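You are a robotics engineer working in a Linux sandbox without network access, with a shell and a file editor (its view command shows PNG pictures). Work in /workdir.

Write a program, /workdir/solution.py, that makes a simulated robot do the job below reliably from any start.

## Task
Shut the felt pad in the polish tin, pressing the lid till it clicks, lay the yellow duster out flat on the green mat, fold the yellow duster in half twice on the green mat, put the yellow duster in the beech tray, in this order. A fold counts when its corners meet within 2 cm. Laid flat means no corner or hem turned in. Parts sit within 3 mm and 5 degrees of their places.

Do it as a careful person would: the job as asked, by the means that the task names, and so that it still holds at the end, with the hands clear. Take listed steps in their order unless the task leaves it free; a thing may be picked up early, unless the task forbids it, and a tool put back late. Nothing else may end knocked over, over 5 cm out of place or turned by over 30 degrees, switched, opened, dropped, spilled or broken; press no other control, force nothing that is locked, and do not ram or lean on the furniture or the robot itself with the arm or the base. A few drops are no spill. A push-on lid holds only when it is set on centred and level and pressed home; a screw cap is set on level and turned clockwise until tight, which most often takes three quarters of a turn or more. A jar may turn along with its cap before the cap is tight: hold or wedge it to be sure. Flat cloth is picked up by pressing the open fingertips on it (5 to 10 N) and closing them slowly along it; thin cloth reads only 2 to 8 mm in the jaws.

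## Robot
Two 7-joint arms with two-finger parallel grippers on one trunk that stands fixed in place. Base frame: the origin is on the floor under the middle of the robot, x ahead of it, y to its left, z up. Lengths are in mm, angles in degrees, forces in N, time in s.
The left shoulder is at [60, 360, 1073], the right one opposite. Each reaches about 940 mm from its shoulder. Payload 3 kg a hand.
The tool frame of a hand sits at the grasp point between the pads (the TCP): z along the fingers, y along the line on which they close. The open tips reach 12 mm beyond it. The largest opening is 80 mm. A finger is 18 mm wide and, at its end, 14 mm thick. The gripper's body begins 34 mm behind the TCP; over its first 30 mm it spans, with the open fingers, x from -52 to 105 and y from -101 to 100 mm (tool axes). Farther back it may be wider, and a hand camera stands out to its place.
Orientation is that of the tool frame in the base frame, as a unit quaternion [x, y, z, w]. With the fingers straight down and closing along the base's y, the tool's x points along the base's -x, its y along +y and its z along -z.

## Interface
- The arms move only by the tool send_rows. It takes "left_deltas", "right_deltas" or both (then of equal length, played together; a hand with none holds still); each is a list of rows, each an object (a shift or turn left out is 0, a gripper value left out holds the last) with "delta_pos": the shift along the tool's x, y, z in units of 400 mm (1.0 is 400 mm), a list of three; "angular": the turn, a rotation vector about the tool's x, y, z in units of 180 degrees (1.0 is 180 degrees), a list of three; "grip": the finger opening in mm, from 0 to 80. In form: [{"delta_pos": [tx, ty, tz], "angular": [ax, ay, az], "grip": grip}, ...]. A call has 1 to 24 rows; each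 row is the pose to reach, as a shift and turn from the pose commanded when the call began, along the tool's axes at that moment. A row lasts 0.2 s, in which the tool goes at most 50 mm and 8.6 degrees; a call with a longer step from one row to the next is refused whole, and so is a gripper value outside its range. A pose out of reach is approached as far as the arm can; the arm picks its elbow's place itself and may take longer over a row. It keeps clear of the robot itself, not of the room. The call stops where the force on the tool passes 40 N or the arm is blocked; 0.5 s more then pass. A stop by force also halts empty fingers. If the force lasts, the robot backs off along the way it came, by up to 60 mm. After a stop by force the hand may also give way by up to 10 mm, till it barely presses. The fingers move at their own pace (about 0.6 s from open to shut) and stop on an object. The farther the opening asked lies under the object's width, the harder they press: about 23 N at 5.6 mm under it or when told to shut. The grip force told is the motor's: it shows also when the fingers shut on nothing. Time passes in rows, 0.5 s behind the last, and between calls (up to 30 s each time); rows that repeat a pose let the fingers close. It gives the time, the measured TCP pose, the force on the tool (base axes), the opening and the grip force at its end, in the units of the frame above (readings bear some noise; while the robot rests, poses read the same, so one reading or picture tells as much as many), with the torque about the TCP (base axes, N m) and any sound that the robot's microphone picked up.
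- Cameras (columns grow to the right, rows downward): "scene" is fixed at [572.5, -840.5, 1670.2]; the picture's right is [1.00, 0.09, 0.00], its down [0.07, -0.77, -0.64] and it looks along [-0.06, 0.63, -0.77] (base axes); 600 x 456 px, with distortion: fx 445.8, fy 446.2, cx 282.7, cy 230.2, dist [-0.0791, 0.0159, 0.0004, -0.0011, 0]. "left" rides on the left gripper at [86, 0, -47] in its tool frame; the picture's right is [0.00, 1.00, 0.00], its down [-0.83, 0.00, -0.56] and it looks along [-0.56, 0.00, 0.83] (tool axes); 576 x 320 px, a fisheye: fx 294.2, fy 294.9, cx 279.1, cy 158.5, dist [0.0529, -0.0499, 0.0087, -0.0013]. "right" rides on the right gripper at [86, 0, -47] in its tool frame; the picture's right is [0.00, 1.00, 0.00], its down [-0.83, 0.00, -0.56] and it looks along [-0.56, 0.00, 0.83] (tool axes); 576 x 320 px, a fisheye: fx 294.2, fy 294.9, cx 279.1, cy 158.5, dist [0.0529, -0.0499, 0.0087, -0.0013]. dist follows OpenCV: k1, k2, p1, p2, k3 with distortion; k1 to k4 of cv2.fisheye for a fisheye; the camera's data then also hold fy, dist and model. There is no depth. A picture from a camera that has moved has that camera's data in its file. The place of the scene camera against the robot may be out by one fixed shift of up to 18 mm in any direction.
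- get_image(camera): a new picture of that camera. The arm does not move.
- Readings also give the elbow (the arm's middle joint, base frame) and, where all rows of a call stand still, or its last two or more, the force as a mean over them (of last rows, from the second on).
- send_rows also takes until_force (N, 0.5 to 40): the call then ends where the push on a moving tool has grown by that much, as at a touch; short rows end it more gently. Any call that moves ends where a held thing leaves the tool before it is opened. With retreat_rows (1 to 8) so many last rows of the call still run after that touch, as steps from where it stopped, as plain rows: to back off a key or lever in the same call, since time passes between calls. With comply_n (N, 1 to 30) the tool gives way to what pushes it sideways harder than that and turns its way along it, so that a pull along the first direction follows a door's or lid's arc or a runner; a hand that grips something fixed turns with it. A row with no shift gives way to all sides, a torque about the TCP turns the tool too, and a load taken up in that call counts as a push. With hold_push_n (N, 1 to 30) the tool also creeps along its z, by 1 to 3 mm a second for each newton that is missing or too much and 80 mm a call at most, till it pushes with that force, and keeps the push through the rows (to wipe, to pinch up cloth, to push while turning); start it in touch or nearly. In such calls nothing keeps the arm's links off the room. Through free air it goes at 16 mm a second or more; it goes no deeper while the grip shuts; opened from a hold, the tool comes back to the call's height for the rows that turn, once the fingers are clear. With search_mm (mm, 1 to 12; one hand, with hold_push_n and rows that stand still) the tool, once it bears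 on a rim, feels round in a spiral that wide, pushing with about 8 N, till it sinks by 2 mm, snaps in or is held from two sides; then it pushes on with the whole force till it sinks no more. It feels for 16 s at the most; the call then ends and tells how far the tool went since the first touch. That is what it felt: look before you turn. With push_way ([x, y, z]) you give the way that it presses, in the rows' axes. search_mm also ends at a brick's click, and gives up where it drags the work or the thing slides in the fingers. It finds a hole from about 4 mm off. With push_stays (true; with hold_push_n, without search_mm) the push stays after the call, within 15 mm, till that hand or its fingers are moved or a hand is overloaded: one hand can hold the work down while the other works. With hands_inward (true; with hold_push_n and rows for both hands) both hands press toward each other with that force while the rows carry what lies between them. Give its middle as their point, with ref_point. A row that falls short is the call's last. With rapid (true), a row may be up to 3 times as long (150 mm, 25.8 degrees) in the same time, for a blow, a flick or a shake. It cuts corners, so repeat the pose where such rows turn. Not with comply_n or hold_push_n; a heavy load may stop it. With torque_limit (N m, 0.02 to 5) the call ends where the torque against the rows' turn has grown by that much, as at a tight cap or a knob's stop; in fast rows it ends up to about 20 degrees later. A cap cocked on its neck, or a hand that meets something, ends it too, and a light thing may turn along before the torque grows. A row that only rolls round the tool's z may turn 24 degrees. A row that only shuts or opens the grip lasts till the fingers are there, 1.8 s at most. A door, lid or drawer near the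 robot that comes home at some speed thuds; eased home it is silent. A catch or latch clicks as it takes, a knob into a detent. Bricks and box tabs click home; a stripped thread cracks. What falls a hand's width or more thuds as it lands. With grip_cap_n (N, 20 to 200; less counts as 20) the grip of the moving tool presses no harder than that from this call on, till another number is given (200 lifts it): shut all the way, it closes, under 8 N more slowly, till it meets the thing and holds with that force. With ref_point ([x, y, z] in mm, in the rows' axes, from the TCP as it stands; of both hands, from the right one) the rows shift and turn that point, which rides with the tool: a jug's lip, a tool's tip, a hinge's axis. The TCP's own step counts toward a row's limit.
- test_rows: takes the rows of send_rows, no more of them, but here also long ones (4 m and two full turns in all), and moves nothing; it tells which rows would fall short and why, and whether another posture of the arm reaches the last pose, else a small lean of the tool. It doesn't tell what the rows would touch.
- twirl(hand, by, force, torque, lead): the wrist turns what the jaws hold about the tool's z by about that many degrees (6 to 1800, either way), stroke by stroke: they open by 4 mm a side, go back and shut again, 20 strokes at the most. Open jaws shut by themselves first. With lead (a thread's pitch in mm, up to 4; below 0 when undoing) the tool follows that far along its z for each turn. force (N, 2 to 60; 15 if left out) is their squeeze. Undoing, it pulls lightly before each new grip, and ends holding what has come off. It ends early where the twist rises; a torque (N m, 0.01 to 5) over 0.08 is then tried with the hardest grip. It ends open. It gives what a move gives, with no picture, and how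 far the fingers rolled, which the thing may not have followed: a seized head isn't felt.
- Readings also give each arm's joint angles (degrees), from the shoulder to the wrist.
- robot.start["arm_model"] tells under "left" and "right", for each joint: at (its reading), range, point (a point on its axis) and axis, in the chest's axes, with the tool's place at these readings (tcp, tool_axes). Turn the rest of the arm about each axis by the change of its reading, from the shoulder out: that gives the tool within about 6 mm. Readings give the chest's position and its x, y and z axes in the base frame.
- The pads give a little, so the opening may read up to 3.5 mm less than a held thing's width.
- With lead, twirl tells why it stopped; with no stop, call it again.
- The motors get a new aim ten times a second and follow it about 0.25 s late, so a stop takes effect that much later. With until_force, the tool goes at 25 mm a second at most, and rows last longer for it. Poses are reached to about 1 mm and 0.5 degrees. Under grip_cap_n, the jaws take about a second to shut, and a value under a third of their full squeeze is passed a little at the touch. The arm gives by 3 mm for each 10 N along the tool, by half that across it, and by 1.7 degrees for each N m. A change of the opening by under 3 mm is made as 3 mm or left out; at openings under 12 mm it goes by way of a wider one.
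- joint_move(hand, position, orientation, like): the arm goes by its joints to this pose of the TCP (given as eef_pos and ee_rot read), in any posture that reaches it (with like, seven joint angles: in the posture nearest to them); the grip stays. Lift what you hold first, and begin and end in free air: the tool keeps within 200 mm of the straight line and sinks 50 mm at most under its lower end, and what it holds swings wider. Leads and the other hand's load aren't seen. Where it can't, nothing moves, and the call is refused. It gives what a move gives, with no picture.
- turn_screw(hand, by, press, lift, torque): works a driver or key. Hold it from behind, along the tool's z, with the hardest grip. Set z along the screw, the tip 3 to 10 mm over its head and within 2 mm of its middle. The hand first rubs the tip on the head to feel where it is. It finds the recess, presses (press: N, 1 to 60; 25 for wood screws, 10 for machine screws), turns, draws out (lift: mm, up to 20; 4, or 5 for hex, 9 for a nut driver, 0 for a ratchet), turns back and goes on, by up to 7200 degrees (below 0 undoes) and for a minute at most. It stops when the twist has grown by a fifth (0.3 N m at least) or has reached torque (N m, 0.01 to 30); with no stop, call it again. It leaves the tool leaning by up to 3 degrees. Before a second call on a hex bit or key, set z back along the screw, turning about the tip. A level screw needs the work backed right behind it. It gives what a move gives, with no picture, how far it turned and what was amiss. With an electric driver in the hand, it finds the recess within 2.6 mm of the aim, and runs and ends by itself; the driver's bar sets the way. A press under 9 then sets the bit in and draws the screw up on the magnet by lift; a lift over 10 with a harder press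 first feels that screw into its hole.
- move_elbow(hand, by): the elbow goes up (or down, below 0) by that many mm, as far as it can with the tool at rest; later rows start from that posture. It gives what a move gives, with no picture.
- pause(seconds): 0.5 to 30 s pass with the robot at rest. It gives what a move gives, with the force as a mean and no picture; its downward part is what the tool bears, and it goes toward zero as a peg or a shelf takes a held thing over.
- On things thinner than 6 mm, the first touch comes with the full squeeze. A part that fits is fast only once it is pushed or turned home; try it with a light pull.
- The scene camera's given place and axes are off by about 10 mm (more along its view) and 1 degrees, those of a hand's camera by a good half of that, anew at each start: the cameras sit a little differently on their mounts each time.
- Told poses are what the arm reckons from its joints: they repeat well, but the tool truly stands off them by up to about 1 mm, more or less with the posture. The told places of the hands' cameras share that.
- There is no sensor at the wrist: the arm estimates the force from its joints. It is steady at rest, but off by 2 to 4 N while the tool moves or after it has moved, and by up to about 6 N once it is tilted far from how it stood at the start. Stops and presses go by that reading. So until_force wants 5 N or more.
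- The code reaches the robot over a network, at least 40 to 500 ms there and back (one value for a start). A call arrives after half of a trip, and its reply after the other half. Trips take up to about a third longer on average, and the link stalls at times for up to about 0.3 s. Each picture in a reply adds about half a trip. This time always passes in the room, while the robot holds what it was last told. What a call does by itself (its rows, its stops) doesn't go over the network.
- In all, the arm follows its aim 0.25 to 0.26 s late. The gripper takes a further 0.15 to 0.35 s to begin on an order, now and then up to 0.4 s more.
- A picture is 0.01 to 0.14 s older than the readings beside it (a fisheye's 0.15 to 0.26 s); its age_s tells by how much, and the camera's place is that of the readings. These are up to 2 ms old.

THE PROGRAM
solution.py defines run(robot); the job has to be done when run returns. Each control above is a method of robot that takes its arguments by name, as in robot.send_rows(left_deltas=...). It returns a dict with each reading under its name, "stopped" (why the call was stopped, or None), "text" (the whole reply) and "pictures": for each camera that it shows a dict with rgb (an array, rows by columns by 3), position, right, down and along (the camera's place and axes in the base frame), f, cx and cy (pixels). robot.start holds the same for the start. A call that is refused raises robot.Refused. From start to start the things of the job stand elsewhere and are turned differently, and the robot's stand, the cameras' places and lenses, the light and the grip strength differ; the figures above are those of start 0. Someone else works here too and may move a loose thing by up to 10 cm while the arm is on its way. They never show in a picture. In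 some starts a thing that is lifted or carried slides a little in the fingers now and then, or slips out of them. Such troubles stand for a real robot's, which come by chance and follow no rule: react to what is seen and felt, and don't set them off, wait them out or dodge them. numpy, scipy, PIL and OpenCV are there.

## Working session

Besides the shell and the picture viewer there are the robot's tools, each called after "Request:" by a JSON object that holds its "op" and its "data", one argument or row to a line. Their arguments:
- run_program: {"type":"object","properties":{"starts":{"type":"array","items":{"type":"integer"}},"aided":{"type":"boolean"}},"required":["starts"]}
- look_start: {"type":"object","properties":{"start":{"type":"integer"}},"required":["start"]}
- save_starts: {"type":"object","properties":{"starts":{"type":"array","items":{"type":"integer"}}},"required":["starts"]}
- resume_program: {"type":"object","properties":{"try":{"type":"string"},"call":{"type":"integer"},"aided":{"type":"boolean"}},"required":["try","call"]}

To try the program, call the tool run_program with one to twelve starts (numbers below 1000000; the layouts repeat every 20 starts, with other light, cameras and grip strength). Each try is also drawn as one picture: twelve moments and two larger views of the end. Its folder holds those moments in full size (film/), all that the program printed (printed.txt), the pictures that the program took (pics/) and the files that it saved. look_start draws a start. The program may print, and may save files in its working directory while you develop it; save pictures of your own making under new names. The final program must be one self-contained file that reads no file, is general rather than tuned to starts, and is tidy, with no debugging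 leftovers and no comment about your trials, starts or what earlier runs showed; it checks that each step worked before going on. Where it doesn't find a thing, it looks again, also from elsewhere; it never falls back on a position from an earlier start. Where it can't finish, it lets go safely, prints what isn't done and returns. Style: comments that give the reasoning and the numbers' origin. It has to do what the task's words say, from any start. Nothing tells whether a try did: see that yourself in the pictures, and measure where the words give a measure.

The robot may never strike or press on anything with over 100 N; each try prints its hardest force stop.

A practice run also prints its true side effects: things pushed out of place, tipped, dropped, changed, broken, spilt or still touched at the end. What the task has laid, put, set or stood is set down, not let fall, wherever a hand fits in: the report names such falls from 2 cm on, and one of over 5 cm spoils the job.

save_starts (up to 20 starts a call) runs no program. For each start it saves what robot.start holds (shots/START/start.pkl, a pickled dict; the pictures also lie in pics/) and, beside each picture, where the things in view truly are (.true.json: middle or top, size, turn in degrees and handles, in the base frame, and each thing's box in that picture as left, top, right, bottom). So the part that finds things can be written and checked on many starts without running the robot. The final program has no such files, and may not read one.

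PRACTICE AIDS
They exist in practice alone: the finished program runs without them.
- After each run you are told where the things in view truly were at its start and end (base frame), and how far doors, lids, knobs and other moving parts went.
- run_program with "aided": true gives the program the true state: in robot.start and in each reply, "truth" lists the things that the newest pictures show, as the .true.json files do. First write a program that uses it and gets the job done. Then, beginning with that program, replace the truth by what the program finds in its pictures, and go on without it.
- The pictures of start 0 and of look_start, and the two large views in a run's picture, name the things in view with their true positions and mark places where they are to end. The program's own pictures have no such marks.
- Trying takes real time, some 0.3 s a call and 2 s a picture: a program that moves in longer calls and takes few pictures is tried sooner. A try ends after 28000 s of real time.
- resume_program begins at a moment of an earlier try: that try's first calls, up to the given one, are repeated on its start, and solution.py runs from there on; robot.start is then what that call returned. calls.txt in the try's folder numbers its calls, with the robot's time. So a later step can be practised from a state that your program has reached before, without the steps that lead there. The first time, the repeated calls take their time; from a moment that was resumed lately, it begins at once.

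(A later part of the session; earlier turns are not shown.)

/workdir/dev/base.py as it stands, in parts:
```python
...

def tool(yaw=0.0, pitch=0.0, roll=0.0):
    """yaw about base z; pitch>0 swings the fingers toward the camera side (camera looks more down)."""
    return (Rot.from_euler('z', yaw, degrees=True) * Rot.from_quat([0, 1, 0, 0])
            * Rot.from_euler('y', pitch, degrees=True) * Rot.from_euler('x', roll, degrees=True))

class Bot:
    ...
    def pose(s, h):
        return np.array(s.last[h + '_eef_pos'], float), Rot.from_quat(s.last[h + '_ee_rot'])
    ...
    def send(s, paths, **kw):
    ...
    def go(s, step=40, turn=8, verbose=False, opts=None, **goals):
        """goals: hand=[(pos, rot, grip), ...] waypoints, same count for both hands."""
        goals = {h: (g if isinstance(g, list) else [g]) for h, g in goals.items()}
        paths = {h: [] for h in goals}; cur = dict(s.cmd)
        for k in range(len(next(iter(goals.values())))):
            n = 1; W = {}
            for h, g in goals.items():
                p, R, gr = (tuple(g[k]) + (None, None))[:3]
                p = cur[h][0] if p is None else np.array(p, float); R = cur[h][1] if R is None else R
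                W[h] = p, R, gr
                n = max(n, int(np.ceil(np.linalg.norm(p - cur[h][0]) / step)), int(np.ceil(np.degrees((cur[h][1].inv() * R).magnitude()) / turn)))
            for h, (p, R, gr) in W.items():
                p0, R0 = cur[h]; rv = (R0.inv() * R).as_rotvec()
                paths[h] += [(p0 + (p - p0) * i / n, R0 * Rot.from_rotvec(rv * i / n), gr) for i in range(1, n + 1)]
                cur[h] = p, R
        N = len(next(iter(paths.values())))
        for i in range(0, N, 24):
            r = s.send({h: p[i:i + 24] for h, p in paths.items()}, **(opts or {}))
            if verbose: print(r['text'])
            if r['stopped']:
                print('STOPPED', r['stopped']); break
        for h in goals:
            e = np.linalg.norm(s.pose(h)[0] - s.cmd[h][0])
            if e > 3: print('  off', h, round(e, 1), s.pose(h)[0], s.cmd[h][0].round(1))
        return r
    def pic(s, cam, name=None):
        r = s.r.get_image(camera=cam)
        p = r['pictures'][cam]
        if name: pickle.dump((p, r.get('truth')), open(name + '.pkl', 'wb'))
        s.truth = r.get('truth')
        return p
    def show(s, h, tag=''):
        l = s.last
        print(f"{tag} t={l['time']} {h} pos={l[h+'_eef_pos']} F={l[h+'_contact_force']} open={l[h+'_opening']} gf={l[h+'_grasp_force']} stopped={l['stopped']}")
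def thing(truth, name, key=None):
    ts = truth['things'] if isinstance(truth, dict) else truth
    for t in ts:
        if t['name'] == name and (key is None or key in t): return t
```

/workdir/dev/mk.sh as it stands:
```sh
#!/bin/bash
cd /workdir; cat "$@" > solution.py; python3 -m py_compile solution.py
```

View /workdir/viz/a.png

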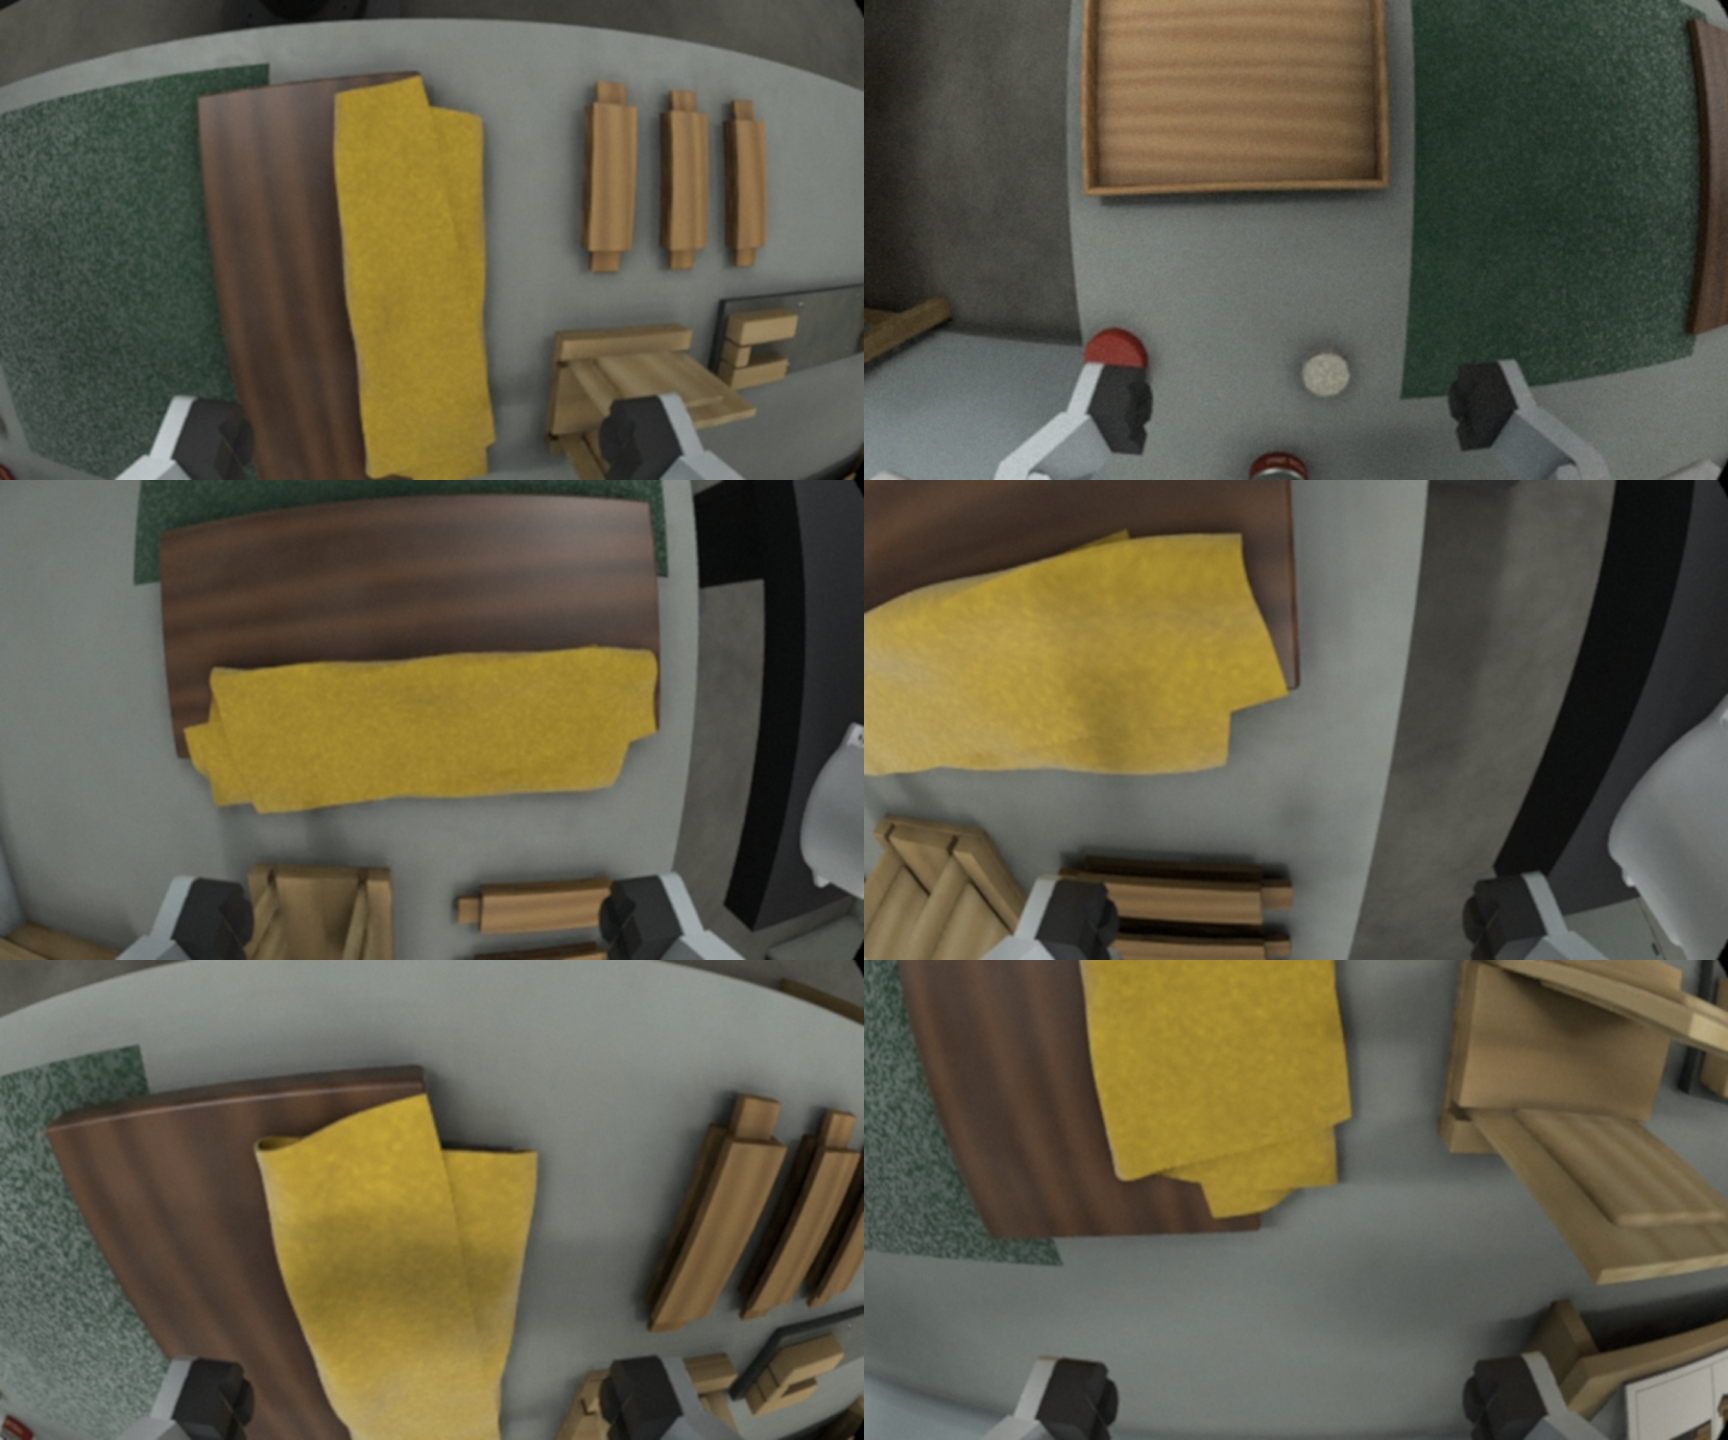

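View /workdir/runs/002_start0/film.png

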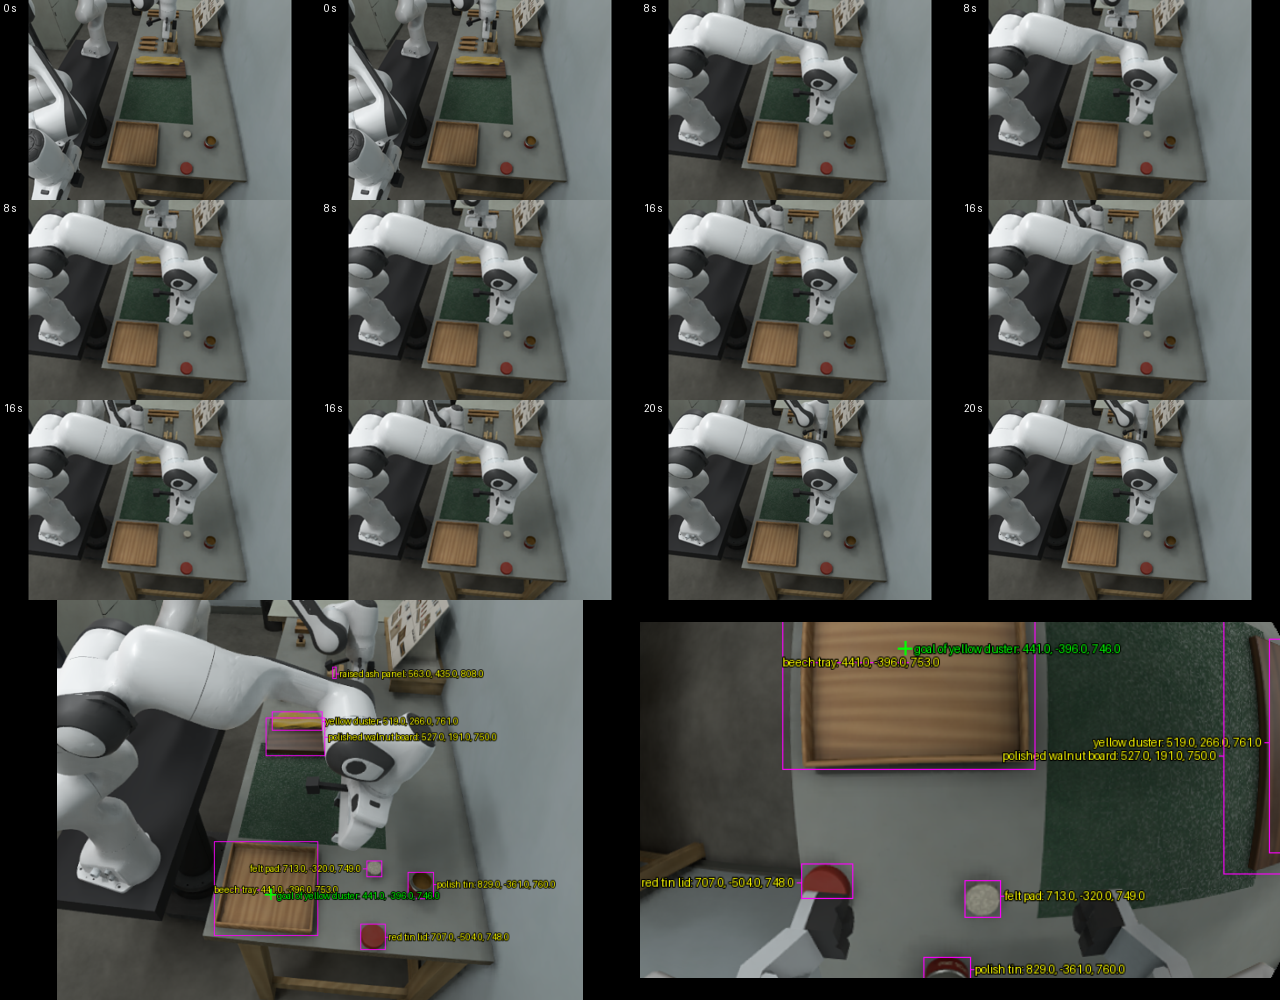

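```bash
cd /workdir; cat >> dev/base.py <<'E'

def pinch(b, h, xy, zs, R, W=36, push=7, n=10, verbose=True):
    """zs: expected surface height"""
    up = -R.apply([0, 0, 1])
    p = np.array([xy[0], xy[1], zs]) + up * 12
    b.go(**{h: (p + up * 25, R, W)})
    b.go(step=5, opts=dict(until_force=5), **{h: (p - up * 25, R, W)}); b.show(h, 'touch')
    p, _ = b.cmd[h]
    rows = [(p, b.cmd[h][1], W)] * 3 + [(p, b.cmd[h][1], max(0, W * (1 - i / n))) for i in range(1, n + 1)] + [(p, b.cmd[h][1], 0)] * 3
    r = b.send({h: rows}, hold_push_n=push); b.show(h, 'pinch')
    if verbose: print([l for l in r['text'].split('\n') if not l.startswith(('left', 'right', 'chest', 'time'))])
def dus(b):
    d = thing(b.truth, 'yellow duster')
    if d: print('   duster', d['centre'], d['own_corners'], 'open', d['lies_open'], 'top', d['top_z'])
    return d
E
cat > dev/e2.py <<'E'
def run(robot):
    b = Bot(robot)
    d = thing(robot.start['truth'], 'yellow duster'); oc = np.array(d['own_corners'])
    u = oc[2] - oc[1]; u[2] = 0; u /= np.linalg.norm(u); v = np.array([u[1], -u[0], 0])
    yaw = np.degrees(np.arctan2(u[1], u[0]))
    q = oc[2] - 28 * u + 14 * v
    R = tool(yaw + 90)
    b.go(left=([q[0], q[1], 920], R, 36))
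    b.go(left=([q[0], q[1], 820], R, 36))
    b.pic('left'); dus(b)
    pinch(b, 'left', q, 775, R)
    b.pic('left'); dus(b)
    p = b.cmd['left'][0]
    b.go(step=15, left=(p + [0, 0, 40], R)); b.show('left')
    b.pic('left'); dus(b)
    b.go(step=20, left=(p + [0, 0, 120], R)); b.show('left')
    b.pic('left'); dus(b)
    b.pic('scene'); dus(b)
E
cat > dev/mont.py <<'E'
import cv2,numpy as np,glob,sys
d=sorted(glob.glob(f'/workdir/runs/{sys.argv[1]}*'))[0]
fs=[f for f in sorted(glob.glob(d+'/pics/*.png')) if '/000_' not in f]
sel=sys.argv[2] if len(sys.argv)>2 else ':'
cols=int(sys.argv[3]) if len(sys.argv)>3 else 3
sc=float(sys.argv[4]) if len(sys.argv)>4 else 1
if ':' in sel: fs=eval(f'fs[{sel}]')
else: fs=[f for f in fs if int(f.split('/')[-1][:3]) in eval(f'[{sel}]')]
ims=[]
for f in fs:
    i=cv2.imread(f)
    if i.shape[0]!=320:
        s=320/i.shape[0]; j=cv2.resize(i,None,fx=s,fy=s,interpolation=cv2.INTER_AREA); i=np.zeros((320,576,3),np.uint8); i[:j.shape[0],:j.shape[1]]=j[:320,:576]
    i=np.clip(i*1.25,0,255).astype(np.uint8)
    cv2.putText(i,f.split('/')[-1][:-4],(5,15),0,.5,(255,255,255),1); ims.append(cv2.resize(i,None,fx=sc,fy=sc,interpolation=cv2.INTER_CUBIC if sc>1 else cv2.INTER_AREA))
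while len(ims)%cols: ims.append(ims[0]*0)
cv2.imwrite('/workdir/viz/a.png',np.vstack([np.hstack(ims[i:i+cols]) for i in range(0,len(ims),cols)]))
print(len(fs),'pics')
E
dev/mk.sh dev/base.py dev/e2.py
```

```text
(no output)
```

Request:
{"op": "run_program", "data": {
  "starts": [6],
  "aided": true
}}

```text
start 6: the program ran to its end; ended at 16 s after 12 calls; force stops 0; side effects: pk cloth is still touched; picture: runs/003_start6/film.png
truly, at the start (base frame, mm): polish tin middle [787.0, -346.0, 760.0], turned 105.0 degrees; felt pad middle [702.0, -526.0, 749.0], turned -6.0 degrees; red tin lid middle [543.0, -532.0, 748.0], turned 169.0 degrees; yellow duster middle [516.0, 184.0, 765.0], its own corners [[393.0, 129.0, 761.0], [346.0, 195.0, 761.0], [642.0, 242.0, 773.0], [688.0, 169.0, 761.0]], 37% lying open; green mat top [538.0, -100.0, 740.0], turned -90.0 degrees; beech tray top [520.0, -327.0, 746.0], turned -94.0 degrees; beech tray middle [520.0, -327.0, 753.0], turned -94.0 degrees; polished walnut board middle [509.0, 154.0, 750.0], turned -97.0 degrees
truly, at the end (base frame, mm): polish tin middle [787.0, -346.0, 760.0], turned 105.0 degrees; felt pad middle [702.0, -526.0, 749.0], turned -6.0 degrees; red tin lid middle [543.0, -532.0, 748.0], turned 169.0 degrees; yellow duster middle [557.0, 203.0, 805.0], its own corners [[456.0, 149.0, 761.0], [409.0, 213.0, 761.0], [629.0, 240.0, 872.0], [653.0, 208.0, 795.0]], 27% lying open; green mat top [538.0, -100.0, 740.0], turned -90.0 degrees; beech tray top [520.0, -327.0, 746.0], turned -94.0 degrees; raised ash panel middle [633.0, 385.0, 808.0], turned -90.0 degrees; raised ash panel middle [563.0, 385.0, 808.0], turned -90.0 degrees; polished walnut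 board middle [509.0, 154.0, 750.0], turned -97.0 degrees; oak end rail middle [418.0, 360.0, 750.0], turned -91.0 degrees; oak double grooved rail middle [418.0, 430.0, 750.0], turned -88.0 degrees; beech tray middle [520.0, -327.0, 753.0], turned -94.0 degrees; oak end rail middle [418.0, 500.0, 750.0], turned -85.0 degrees
   duster [516.0, 184.0, 765.0] [[393.0, 129.0, 761.0], [346.0, 195.0, 761.0], [642.0, 242.0, 773.0], [688.0, 169.0, 761.0]] open 0.37 top 780.0
STOPPED stopped in row 9 (left hand): the force on the tool changed by as much as was asked; the commanded pose now lies on the row's line, as far along as the tool got
touch t=7.7 left pos=[616.8, 223.6, 775.4] F=[-1.2, -1.1, 1.7] open=35.4 gf=0.1 stopped=stopped in row 9 (left hand): the force on the tool changed by as much as was asked; the commanded pose now lies on the row's line, as far along as the tool got
pinch t=12.8 left pos=[617.0, 223.3, 775.2] F=[-4.1, 0.5, 8.1] open=3.6 gf=36.9 stopped=None
[]
   duster [527.0, 191.0, 765.0] [[405.0, 139.0, 761.0], [360.0, 206.0, 761.0], [631.0, 240.0, 762.0], [684.0, 169.0, 761.0]] open 0.35 top 781.0
  off left 4.3 [616.  224.3 811.1] [617.  223.3 815.2]
 t=14.1 left pos=[616.0, 224.3, 811.1] F=[-0.6, 0.1, -1.5] open=3.6 gf=37.0 stopped=None
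   duster [529.0, 195.0, 771.0] [[409.0, 139.0, 761.0], [362.0, 205.0, 761.0], [630.0, 241.0, 797.0], [682.0, 190.0, 761.0]] open 0.34 top 814.0
  off left 4.0 [616.3 224.  891.3] [617.  223.3 895.2]
 t=15.6 left pos=[616.3, 224.0, 891.3] F=[-0.8, -0.9, -1.5] open=3.6 gf=37.0 stopped=None
   duster [557.0, 204.0, 804.0] [[456.0, 149.0, 761.0], [409.0, 213.0, 761.0], [629.0, 240.0, 871.0], [647.0, 208.0, 793.0]] open 0.27 top 893.0
   duster [557.0, 203.0, 805.0] [[456.0, 149.0, 761.0], [409.0, 213.0, 761.0], [629.0, 240.0, 871.0], [651.0, 207.0, 795.0]] open 0.27 top 893.0
```

```bash
cd /workdir; python3 dev/mont.py 003
```

```text
5 pics
```

View /workdir/viz/a.png

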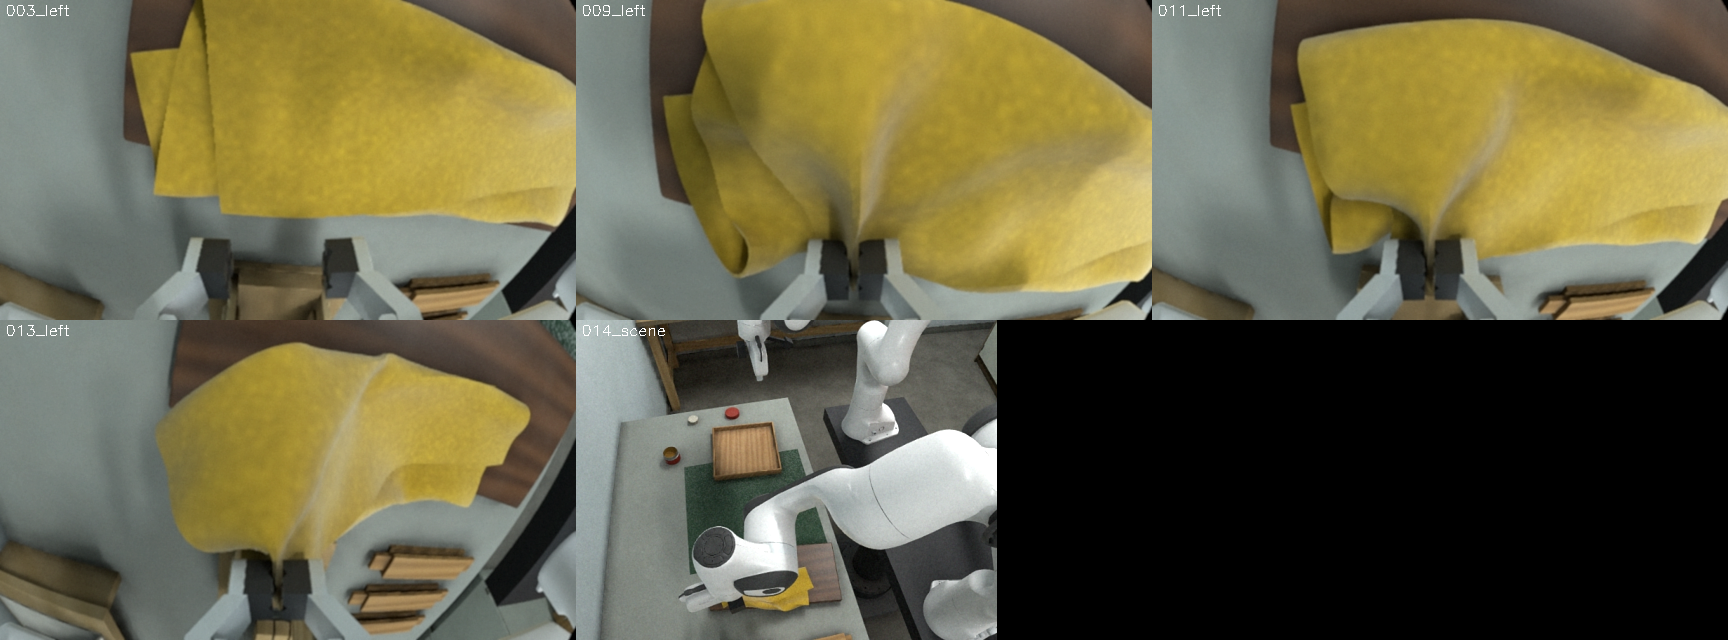

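```bash
cd /workdir; python3 - <<'E'
s=open('dev/base.py').read()
s=s.replace("if e > 3: print('  off', h, round(e, 1), s.pose(h)[0], s.cmd[h][0].round(1))","if e > 3: print('  off', h, round(e, 1), s.pose(h)[0], s.cmd[h][0].round(1))\n            if 2 < e < 10 and not r['stopped']: s.cmd[h] = (s.pose(h)[0], s.cmd[h][1])")
s=s.replace("print('STOPPED', r['stopped']); break","""
                if 'as was asked' not in r['stopped']: print('STOPPED', r['stopped'])
                break""").replace("stopped={l['stopped']}","real={time.time()-T0:.0f}")
s=s.replace("def tool(","T0 = time.time()\ndef tool(",1)
open('dev/base.py','w').write(s)
E
cat > dev/e3.py <<'E'
def run(robot):
    b = Bot(robot); print('T0', T0 % 10000)
    d = thing(robot.start['truth'], 'yellow duster'); oc = np.array(d['own_corners'])
    key = int(d['centre'][1])
    var = {184: 0, 232: 1, 284: 2, 180: 3}[key]
    u = oc[2] - oc[1]; u[2] = 0; u /= np.linalg.norm(u); v = np.array([u[1], -u[0], 0])
    yaw = np.degrees(np.arctan2(u[1], u[0]))
    q, dy, W = [(oc[1] + 20 * v + 4 * u, 0, 20), (oc[1] + 12 * v + 12 * u, 45, 16), (oc[1] + 8 * v + 6 * u, 90, 24), (oc[1] + 14 * v + 5 * u, 0, 28)][var]
    R = tool(yaw + dy)
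    b.go(left=([q[0], q[1], 900], R, W), right=([q[0] + 80, q[1] - 330, 950], tool(90, -5), 80))
    pinch(b, 'left', q, oc[1][2] + 3, R, W=W, n=6)
    b.pic('left'); dus(b)
    p = b.cmd['left'][0]
    b.go(step=15, left=(p + [0, 0, 50], R)); b.show('left')
    b.pic('left'); dus(b)
    b.go(step=20, left=(p + 70 * u - 40 * v + [0, 0, 180], R)); b.show('left')
    b.pic('right'); dus(b)
    b.show('left')
E
dev/mk.sh dev/base.py dev/e3.py
```

```text
(no output)
```

Request:
{"op": "run_program", "data": {
  "starts": [6,13,16,9],
  "aided": true
}}

```text
start 6: the program ran to its end; ended at 14 s after 9 calls; force stops 0; side effects: none; picture: runs/004_start6/film.png
truly, at the start (base frame, mm): polish tin middle [787.0, -346.0, 760.0], turned 105.0 degrees; felt pad middle [702.0, -526.0, 749.0], turned -6.0 degrees; red tin lid middle [543.0, -532.0, 748.0], turned 169.0 degrees; yellow duster middle [516.0, 184.0, 765.0], its own corners [[393.0, 129.0, 761.0], [346.0, 195.0, 761.0], [642.0, 242.0, 773.0], [688.0, 169.0, 761.0]], 37% lying open; green mat top [538.0, -100.0, 740.0], turned -90.0 degrees; beech tray top [520.0, -327.0, 746.0], turned -94.0 degrees; beech tray middle [520.0, -327.0, 753.0], turned -94.0 degrees; polished walnut board middle [509.0, 154.0, 750.0], turned -97.0 degrees
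truly, at the end (base frame, mm): polish tin middle [787.0, -346.0, 760.0], turned 105.0 degrees; felt pad middle [702.0, -526.0, 749.0], turned -6.0 degrees; red tin lid middle [543.0, -532.0, 748.0], turned 169.0 degrees; yellow duster middle [516.0, 185.0, 765.0], its own corners [[392.0, 131.0, 761.0], [345.0, 206.0, 761.0], [642.0, 241.0, 773.0], [688.0, 169.0, 761.0]], 37% lying open; green mat top [538.0, -100.0, 740.0], turned -90.0 degrees; beech tray top [520.0, -327.0, 746.0], turned -94.0 degrees; polished walnut board middle [509.0, 154.0, 750.0], turned -97.0 degrees; oak end rail middle [418.0, 360.0, 750.0], turned -91.0 degrees; raised ash panel middle [563.0, 385.0, 808.0], turned -90.0 degrees; beech tray middle [520.0, -327.0, 753.0], turned -94.0 degrees; oak double grooved rail middle [418.0, 430.0, 750.0], turned -88.0 degrees; raised ash panel middle [633.0, 385.0, 808.0], turned -90.0 degrees; oak end rail middle [418.0, 500.0, 750.0], turned -85.0 degrees
T0 7168.5564131736755
touch t=6.2 left pos=[353.0, 175.7, 775.3] F=[-1.2, -1.0, 1.3] open=19.8 gf=0.0 real=19
pinch t=10.5 left pos=[353.6, 175.2, 774.4] F=[-0.6, -0.9, 5.0] open=0.0 gf=28.4 real=50
[]
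   duster [516.0, 185.0, 765.0] [[392.0, 131.0, 761.0], [345.0, 201.0, 761.0], [642.0, 241.0, 774.0], [688.0, 169.0, 761.0]] open 0.37 top 782.0
 t=12.0 left pos=[352.1, 175.9, 822.0] F=[-0.9, -0.9, -0.9] open=0.0 gf=28.9 real=59
   duster [516.0, 185.0, 765.0] [[392.0, 131.0, 761.0], [345.0, 206.0, 761.0], [642.0, 241.0, 773.0], [688.0, 169.0, 761.0]] open 0.37 top 780.0
 t=14.3 left pos=[416.5, 224.7, 954.7] F=[-0.9, -0.6, -0.8] open=0.0 gf=28.9 real=66
   duster [516.0, 185.0, 765.0] [[392.0, 131.0, 761.0], [345.0, 206.0, 761.0], [642.0, 241.0, 773.0], [688.0, 169.0, 761.0]] open 0.37 top 780.0
 t=14.3 left pos=[416.5, 224.7, 954.7] F=[-0.9, -0.6, -0.8] open=0.0 gf=28.9 real=69

start 13: the program ran to its end; ended at 22 s after 9 calls; force stops 0; side effects: none; picture: runs/004_start13/film.png
truly, at the start (base frame, mm): polish tin middle [580.0, -451.0, 760.0], turned 165.0 degrees; felt pad middle [788.0, -269.0, 749.0], turned -94.0 degrees; red tin lid middle [877.0, -367.0, 748.0], turned -45.0 degrees; yellow duster middle [579.0, 232.0, 765.0], its own corners [[457.0, 172.0, 761.0], [407.0, 235.0, 761.0], [701.0, 296.0, 774.0], [750.0, 225.0, 758.0]], 37% lying open; green mat top [588.0, -50.0, 740.0], turned -90.0 degrees; beech tray top [590.0, -268.0, 746.0], turned -90.0 degrees; beech tray middle [590.0, -268.0, 753.0], turned -90.0 degrees; polished walnut board middle [553.0, 268.0, 750.0], turned -90.0 degrees; raised ash panel middle [613.0, 435.0, 808.0], turned -90.0 degrees; raised ash panel middle [683.0, 435.0, 808.0], turned -90.0 degrees; oak end rail middle [468.0, 410.0, 750.0], turned -91.0 degrees
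truly, at the end (base frame, mm): polish tin middle [580.0, -451.0, 760.0], turned 165.0 degrees; felt pad middle [788.0, -269.0, 749.0], turned -94.0 degrees; red tin lid middle [877.0, -367.0, 748.0], turned -45.0 degrees; yellow duster middle [575.0, 233.0, 765.0], its own corners [[451.0, 175.0, 761.0], [403.0, 240.0, 761.0], [699.0, 294.0, 774.0], [748.0, 224.0, 759.0]], 38% lying open; green mat top [588.0, -50.0, 740.0], turned -90.0 degrees; beech tray top [590.0, -268.0, 746.0], turned -90.0 degrees; polished walnut board middle [553.0, 268.0, 750.0], turned -90.0 degrees; oak end rail middle [468.0, 410.0, 750.0], turned -91.0 degrees; raised ash panel middle [613.0, 435.0, 808.0], turned -90.0 degrees; beech tray middle [590.0, -268.0, 753.0], turned -90.0 degrees; oak double grooved rail middle [468.0, 480.0, 750.0], turned -88.0 degrees; raised ash panel middle [683.0, 435.0, 808.0], turned -90.0 degrees; oak end rail middle [468.0, 550.0, 750.0], turned -85.0 degrees
T0 7166.619980096817
touch t=6.2 left pos=[421.7, 225.1, 775.0] F=[-0.1, 0.1, 2.5] open=15.5 gf=0.1 real=16
pinch t=17.7 left pos=[422.2, 225.2, 774.6] F=[1.4, 1.1, 6.4] open=1.7 gf=0.1 real=96
[]
   duster [575.0, 233.0, 764.0] [[452.0, 175.0, 761.0], [404.0, 239.0, 761.0], [699.0, 294.0, 774.0], [748.0, 224.0, 759.0]] open 0.37 top 780.0
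  off left 3.9 [421.2 225.2 820.8] [422.2 225.2 824.6]
 t=19.2 left pos=[421.2, 225.2, 820.8] F=[0.5, 0.5, -0.6] open=0.0 gf=28.9 real=105
   duster [575.0, 233.0, 765.0] [[451.0, 175.0, 761.0], [403.0, 240.0, 761.0], [699.0, 294.0, 774.0], [748.0, 224.0, 759.0]] open 0.38 top 780.0
 t=21.5 left pos=[483.2, 279.1, 954.7] F=[1.7, 1.9, -0.3] open=0.0 gf=28.6 real=110
   duster [575.0, 233.0, 765.0] [[451.0, 175.0, 761.0], [403.0, 240.0, 761.0], [699.0, 294.0, 774.0], [748.0, 224.0, 759.0]] open 0.38 top 780.0
 t=21.5 left pos=[483.2, 279.1, 954.7] F=[1.7, 1.9, -0.3] open=0.0 gf=28.6 real=111

start 16: the program ran to its end; ended at 17 s after 9 calls; force stops 0; side effects: none; picture: runs/004_start16/film.png
truly, at the start (base frame, mm): polish tin middle [648.0, -216.0, 760.0], turned -13.0 degrees; felt pad middle [780.0, -264.0, 749.0], turned -86.0 degrees; red tin lid middle [673.0, -340.0, 748.0], turned -44.0 degrees; yellow duster middle [518.0, 284.0, 759.0], its own corners [[402.0, 223.0, 741.0], [348.0, 290.0, 741.0], [641.0, 346.0, 773.0], [689.0, 274.0, 761.0]], 37% lying open; green mat top [538.0, 0.0, 740.0], turned -90.0 degrees; beech tray top [455.0, -246.0, 746.0], turned -99.0 degrees; beech tray middle [455.0, -246.0, 753.0], turned -99.0 degrees; polished walnut board middle [660.0, 306.0, 750.0], turned -95.0 degrees; raised ash panel middle [563.0, 485.0, 808.0], turned -90.0 degrees; raised ash panel middle [633.0, 485.0, 808.0], turned -90.0 degrees; oak end rail middle [418.0, 460.0, 750.0], turned -91.0 degrees
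truly, at the end (base frame, mm): polish tin middle [648.0, -216.0, 760.0], turned -13.0 degrees; felt pad middle [780.0, -264.0, 749.0], turned -86.0 degrees; red tin lid middle [673.0, -340.0, 748.0], turned -44.0 degrees; yellow duster middle [508.0, 284.0, 758.0], its own corners [[392.0, 221.0, 741.0], [336.0, 289.0, 741.0], [631.0, 346.0, 773.0], [679.0, 275.0, 761.0]], 37% lying open; green mat top [538.0, 0.0, 740.0], turned -90.0 degrees; beech tray top [455.0, -246.0, 746.0], turned -99.0 degrees; oak end rail middle [418.0, 460.0, 750.0], turned -91.0 degrees; raised ash panel middle [563.0, 485.0, 808.0], turned -90.0 degrees; oak double grooved rail middle [418.0, 530.0, 750.0], turned -88.0 degrees; beech tray middle [455.0, -246.0, 753.0], turned -99.0 degrees; raised ash panel middle [633.0, 485.0, 808.0], turned -90.0 degrees; polished walnut board middle [660.0, 306.0, 750.0], turned -95.0 degrees; oak end rail middle [418.0, 600.0, 750.0], turned -85.0 degrees
T0 7164.486305475235
touch t=6.6 left pos=[355.7, 283.2, 755.2] F=[0.6, -1.0, 3.0] open=24.2 gf=0.3 real=18
pinch t=12.9 left pos=[356.0, 283.3, 754.9] F=[0.5, 0.5, 8.1] open=0.0 gf=31.1 real=60
[]
   duster [508.0, 284.0, 759.0] [[391.0, 221.0, 741.0], [337.0, 289.0, 741.0], [631.0, 346.0, 773.0], [679.0, 275.0, 761.0]] open 0.37 top 779.0
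 t=14.6 left pos=[355.6, 283.4, 803.2] F=[-0.5, -1.1, 0.4] open=0.0 gf=30.9 real=72
   duster [508.0, 284.0, 758.0] [[392.0, 221.0, 741.0], [336.0, 289.0, 741.0], [631.0, 346.0, 773.0], [679.0, 275.0, 761.0]] open 0.37 top 779.0
 t=17.1 left pos=[418.1, 336.0, 933.0] F=[-0.7, -0.7, 0.1] open=0.0 gf=31.2 real=78
   duster [508.0, 284.0, 758.0] [[392.0, 221.0, 741.0], [336.0, 289.0, 741.0], [631.0, 346.0, 773.0], [679.0, 275.0, 761.0]] open 0.37 top 779.0
 t=17.1 left pos=[418.1, 336.0, 933.0] F=[-0.7, -0.7, 0.1] open=0.0 gf=31.2 real=80

start 9: the program ran to its end; ended at 16 s after 9 calls; force stops 0; side effects: none; picture: runs/004_start9/film.png
truly, at the start (base frame, mm): polish tin middle [825.0, -203.0, 760.0], turned 124.0 degrees; felt pad middle [877.0, -328.0, 749.0], turned 42.0 degrees; red tin lid middle [808.0, -505.0, 748.0], turned -78.0 degrees; yellow duster middle [567.0, 180.0, 759.0], its own corners [[451.0, 121.0, 741.0], [397.0, 184.0, 741.0], [690.0, 242.0, 772.0], [739.0, 171.0, 761.0]], 37% lying open; green mat top [588.0, -100.0, 740.0], turned -90.0 degrees; beech tray top [521.0, -360.0, 746.0], turned -72.0 degrees; polished walnut board middle [701.0, 149.0, 750.0], turned -95.0 degrees; beech tray middle [521.0, -360.0, 753.0], turned -72.0 degrees; raised ash panel middle [613.0, 385.0, 808.0], turned -90.0 degrees; raised ash panel middle [683.0, 385.0, 808.0], turned -90.0 degrees; oak end rail middle [468.0, 360.0, 750.0], turned -91.0 degrees
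truly, at the end (base frame, mm): polish tin middle [825.0, -203.0, 760.0], turned 124.0 degrees; felt pad middle [877.0, -328.0, 749.0], turned 42.0 degrees; red tin lid middle [808.0, -505.0, 748.0], turned -78.0 degrees; yellow duster middle [567.0, 182.0, 759.0], its own corners [[451.0, 123.0, 741.0], [398.0, 198.0, 741.0], [690.0, 241.0, 771.0], [739.0, 171.0, 761.0]], 37% lying open; green mat top [588.0, -100.0, 740.0], turned -90.0 degrees; beech tray top [521.0, -360.0, 746.0], turned -72.0 degrees; oak end rail middle [468.0, 360.0, 750.0], turned -91.0 degrees; raised ash panel middle [613.0, 385.0, 808.0], turned -90.0 degrees; oak double grooved rail middle [468.0, 430.0, 750.0], turned -88.0 degrees; beech tray middle [521.0, -360.0, 753.0], turned -72.0 degrees; raised ash panel middle [683.0, 385.0, 808.0], turned -90.0 degrees; polished walnut board middle [701.0, 149.0, 750.0], turned -95.0 degrees; oak end rail middle [468.0, 500.0, 750.0], turned -85.0 degrees
T0 7168.581510066986
touch t=6.5 left pos=[405.0, 171.7, 754.5] F=[-0.6, 0.2, 3.5] open=28.0 gf=0.5 real=17
pinch t=11.1 left pos=[405.3, 170.7, 754.2] F=[-0.9, -1.8, 6.9] open=0.0 gf=19.8 real=47
[]
   duster [567.0, 182.0, 759.0] [[451.0, 123.0, 741.0], [398.0, 195.0, 741.0], [690.0, 241.0, 771.0], [739.0, 171.0, 761.0]] open 0.37 top 779.0
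 t=13.0 left pos=[404.6, 171.4, 802.2] F=[0.1, -0.3, -0.9] open=0.0 gf=20.3 real=58
   duster [567.0, 182.0, 759.0] [[451.0, 123.0, 741.0], [398.0, 198.0, 741.0], [690.0, 241.0, 771.0], [739.0, 171.0, 761.0]] open 0.37 top 779.0
 t=15.6 left pos=[467.2, 223.2, 934.1] F=[-0.4, -0.1, -0.2] open=0.0 gf=20.7 real=64
   duster [567.0, 182.0, 759.0] [[451.0, 123.0, 741.0], [398.0, 198.0, 741.0], [690.0, 241.0, 771.0], [739.0, 171.0, 761.0]] open 0.37 top 779.0
 t=15.6 left pos=[467.2, 223.2, 934.1] F=[-0.4, -0.1, -0.2] open=0.0 gf=20.7 real=67
```

```bash
cd /workdir; ls runs; cat > dev/mont.py <<'E'
import cv2,numpy as np,glob,sys
allf=[]
sel=sys.argv[2] if len(sys.argv)>2 else ':'
cols=int(sys.argv[3]) if len(sys.argv)>3 else 3
sc=float(sys.argv[4]) if len(sys.argv)>4 else 1
for r in sys.argv[1].split(','):
    d=sorted(glob.glob(f'/workdir/runs/{r}*'))[0]
    fs=[f for f in sorted(glob.glob(d+'/pics/*.png')) if '/000_' not in f]
    if ':' in sel: fs=eval(f'fs[{sel}]')
    else: fs=[f for f in fs if int(f.split('/')[-1][:3]) in eval(f'[{sel}]')]
    allf+=fs
ims=[]
for f in allf:
    i=cv2.imread(f)
    if i.shape[0]!=320:
        s=320/i.shape[0]; j=cv2.resize(i,None,fx=s,fy=s,interpolation=cv2.INTER_AREA); i=np.zeros((320,576,3),np.uint8); i[:j.shape[0],:j.shape[1]]=j[:320,:576]
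    i=np.clip(i*1.25,0,255).astype(np.uint8)
    i=cv2.resize(i,None,fx=sc,fy=sc,interpolation=cv2.INTER_CUBIC if sc>1 else cv2.INTER_AREA)
    cv2.putText(i,f.split('/')[-3]+' '+f.split('/')[-1][:-4],(5,15),0,.45,(255,255,255),1); ims.append(i)
while len(ims)%cols: ims.append(ims[0]*0)
cv2.imwrite('/workdir/viz/a.png',np.vstack([np.hstack(ims[i:i+cols]) for i in range(0,len(ims),cols)]))
print(len(allf),'pics')
E
python3 dev/mont.py 004,005,006,007 : 3 0.85
```

```text
002_start0
003_start6
004_start13
004_start16
004_start6
004_start9Traceback (most recent call last):
  File "/workdir/dev/mont.py", line 7, in <module>
    d=sorted(glob.glob(f'/workdir/runs/{r}*'))[0]
      ~~~~~~~~~~~~~~~~~~~~~~~~~~~~~~~~~~~~~~~~^^^
IndexError: list index out of range
```

View /workdir/viz/a.png

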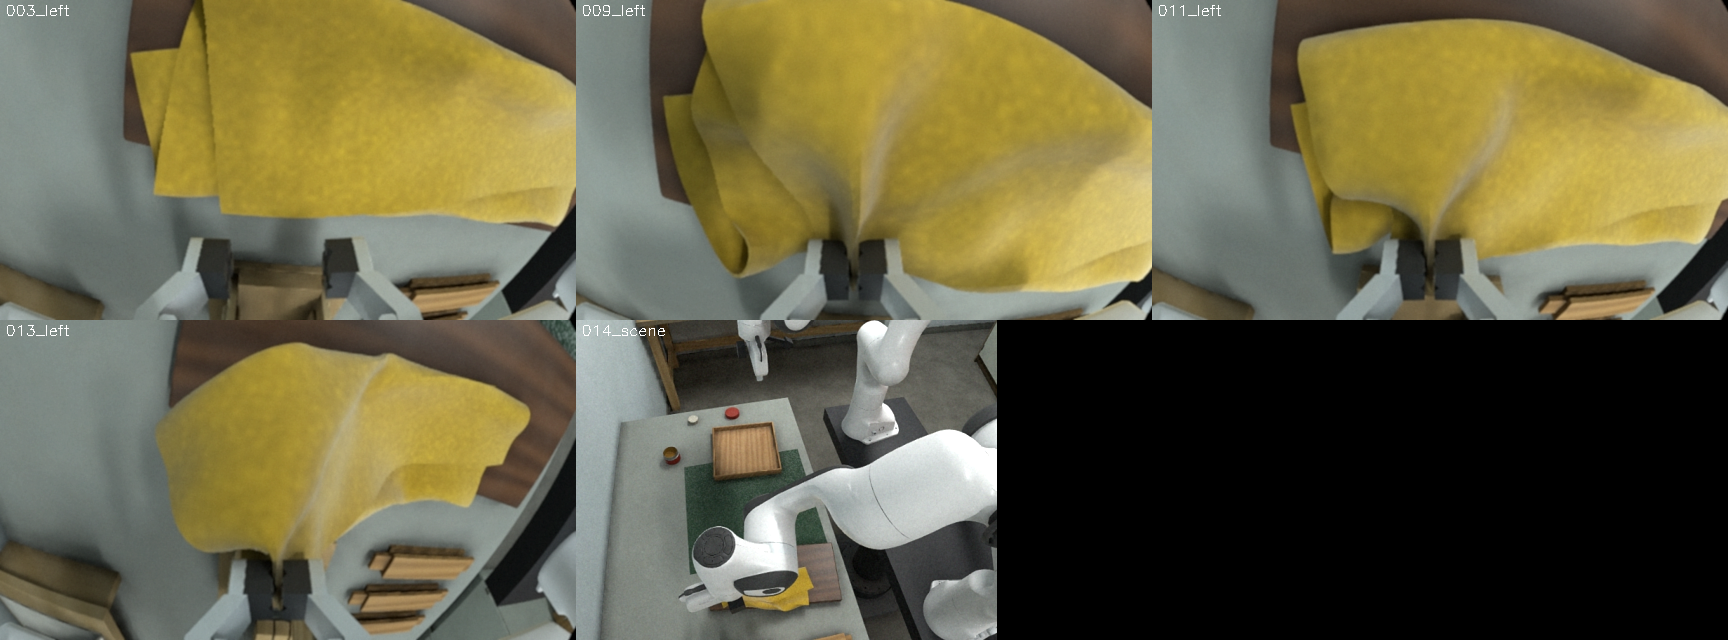

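```bash
cd /workdir; python3 dev/mont.py 004_start6,004_start13,004_start16,004_start9 0:1 2 1.2
```

```text
4 pics
```

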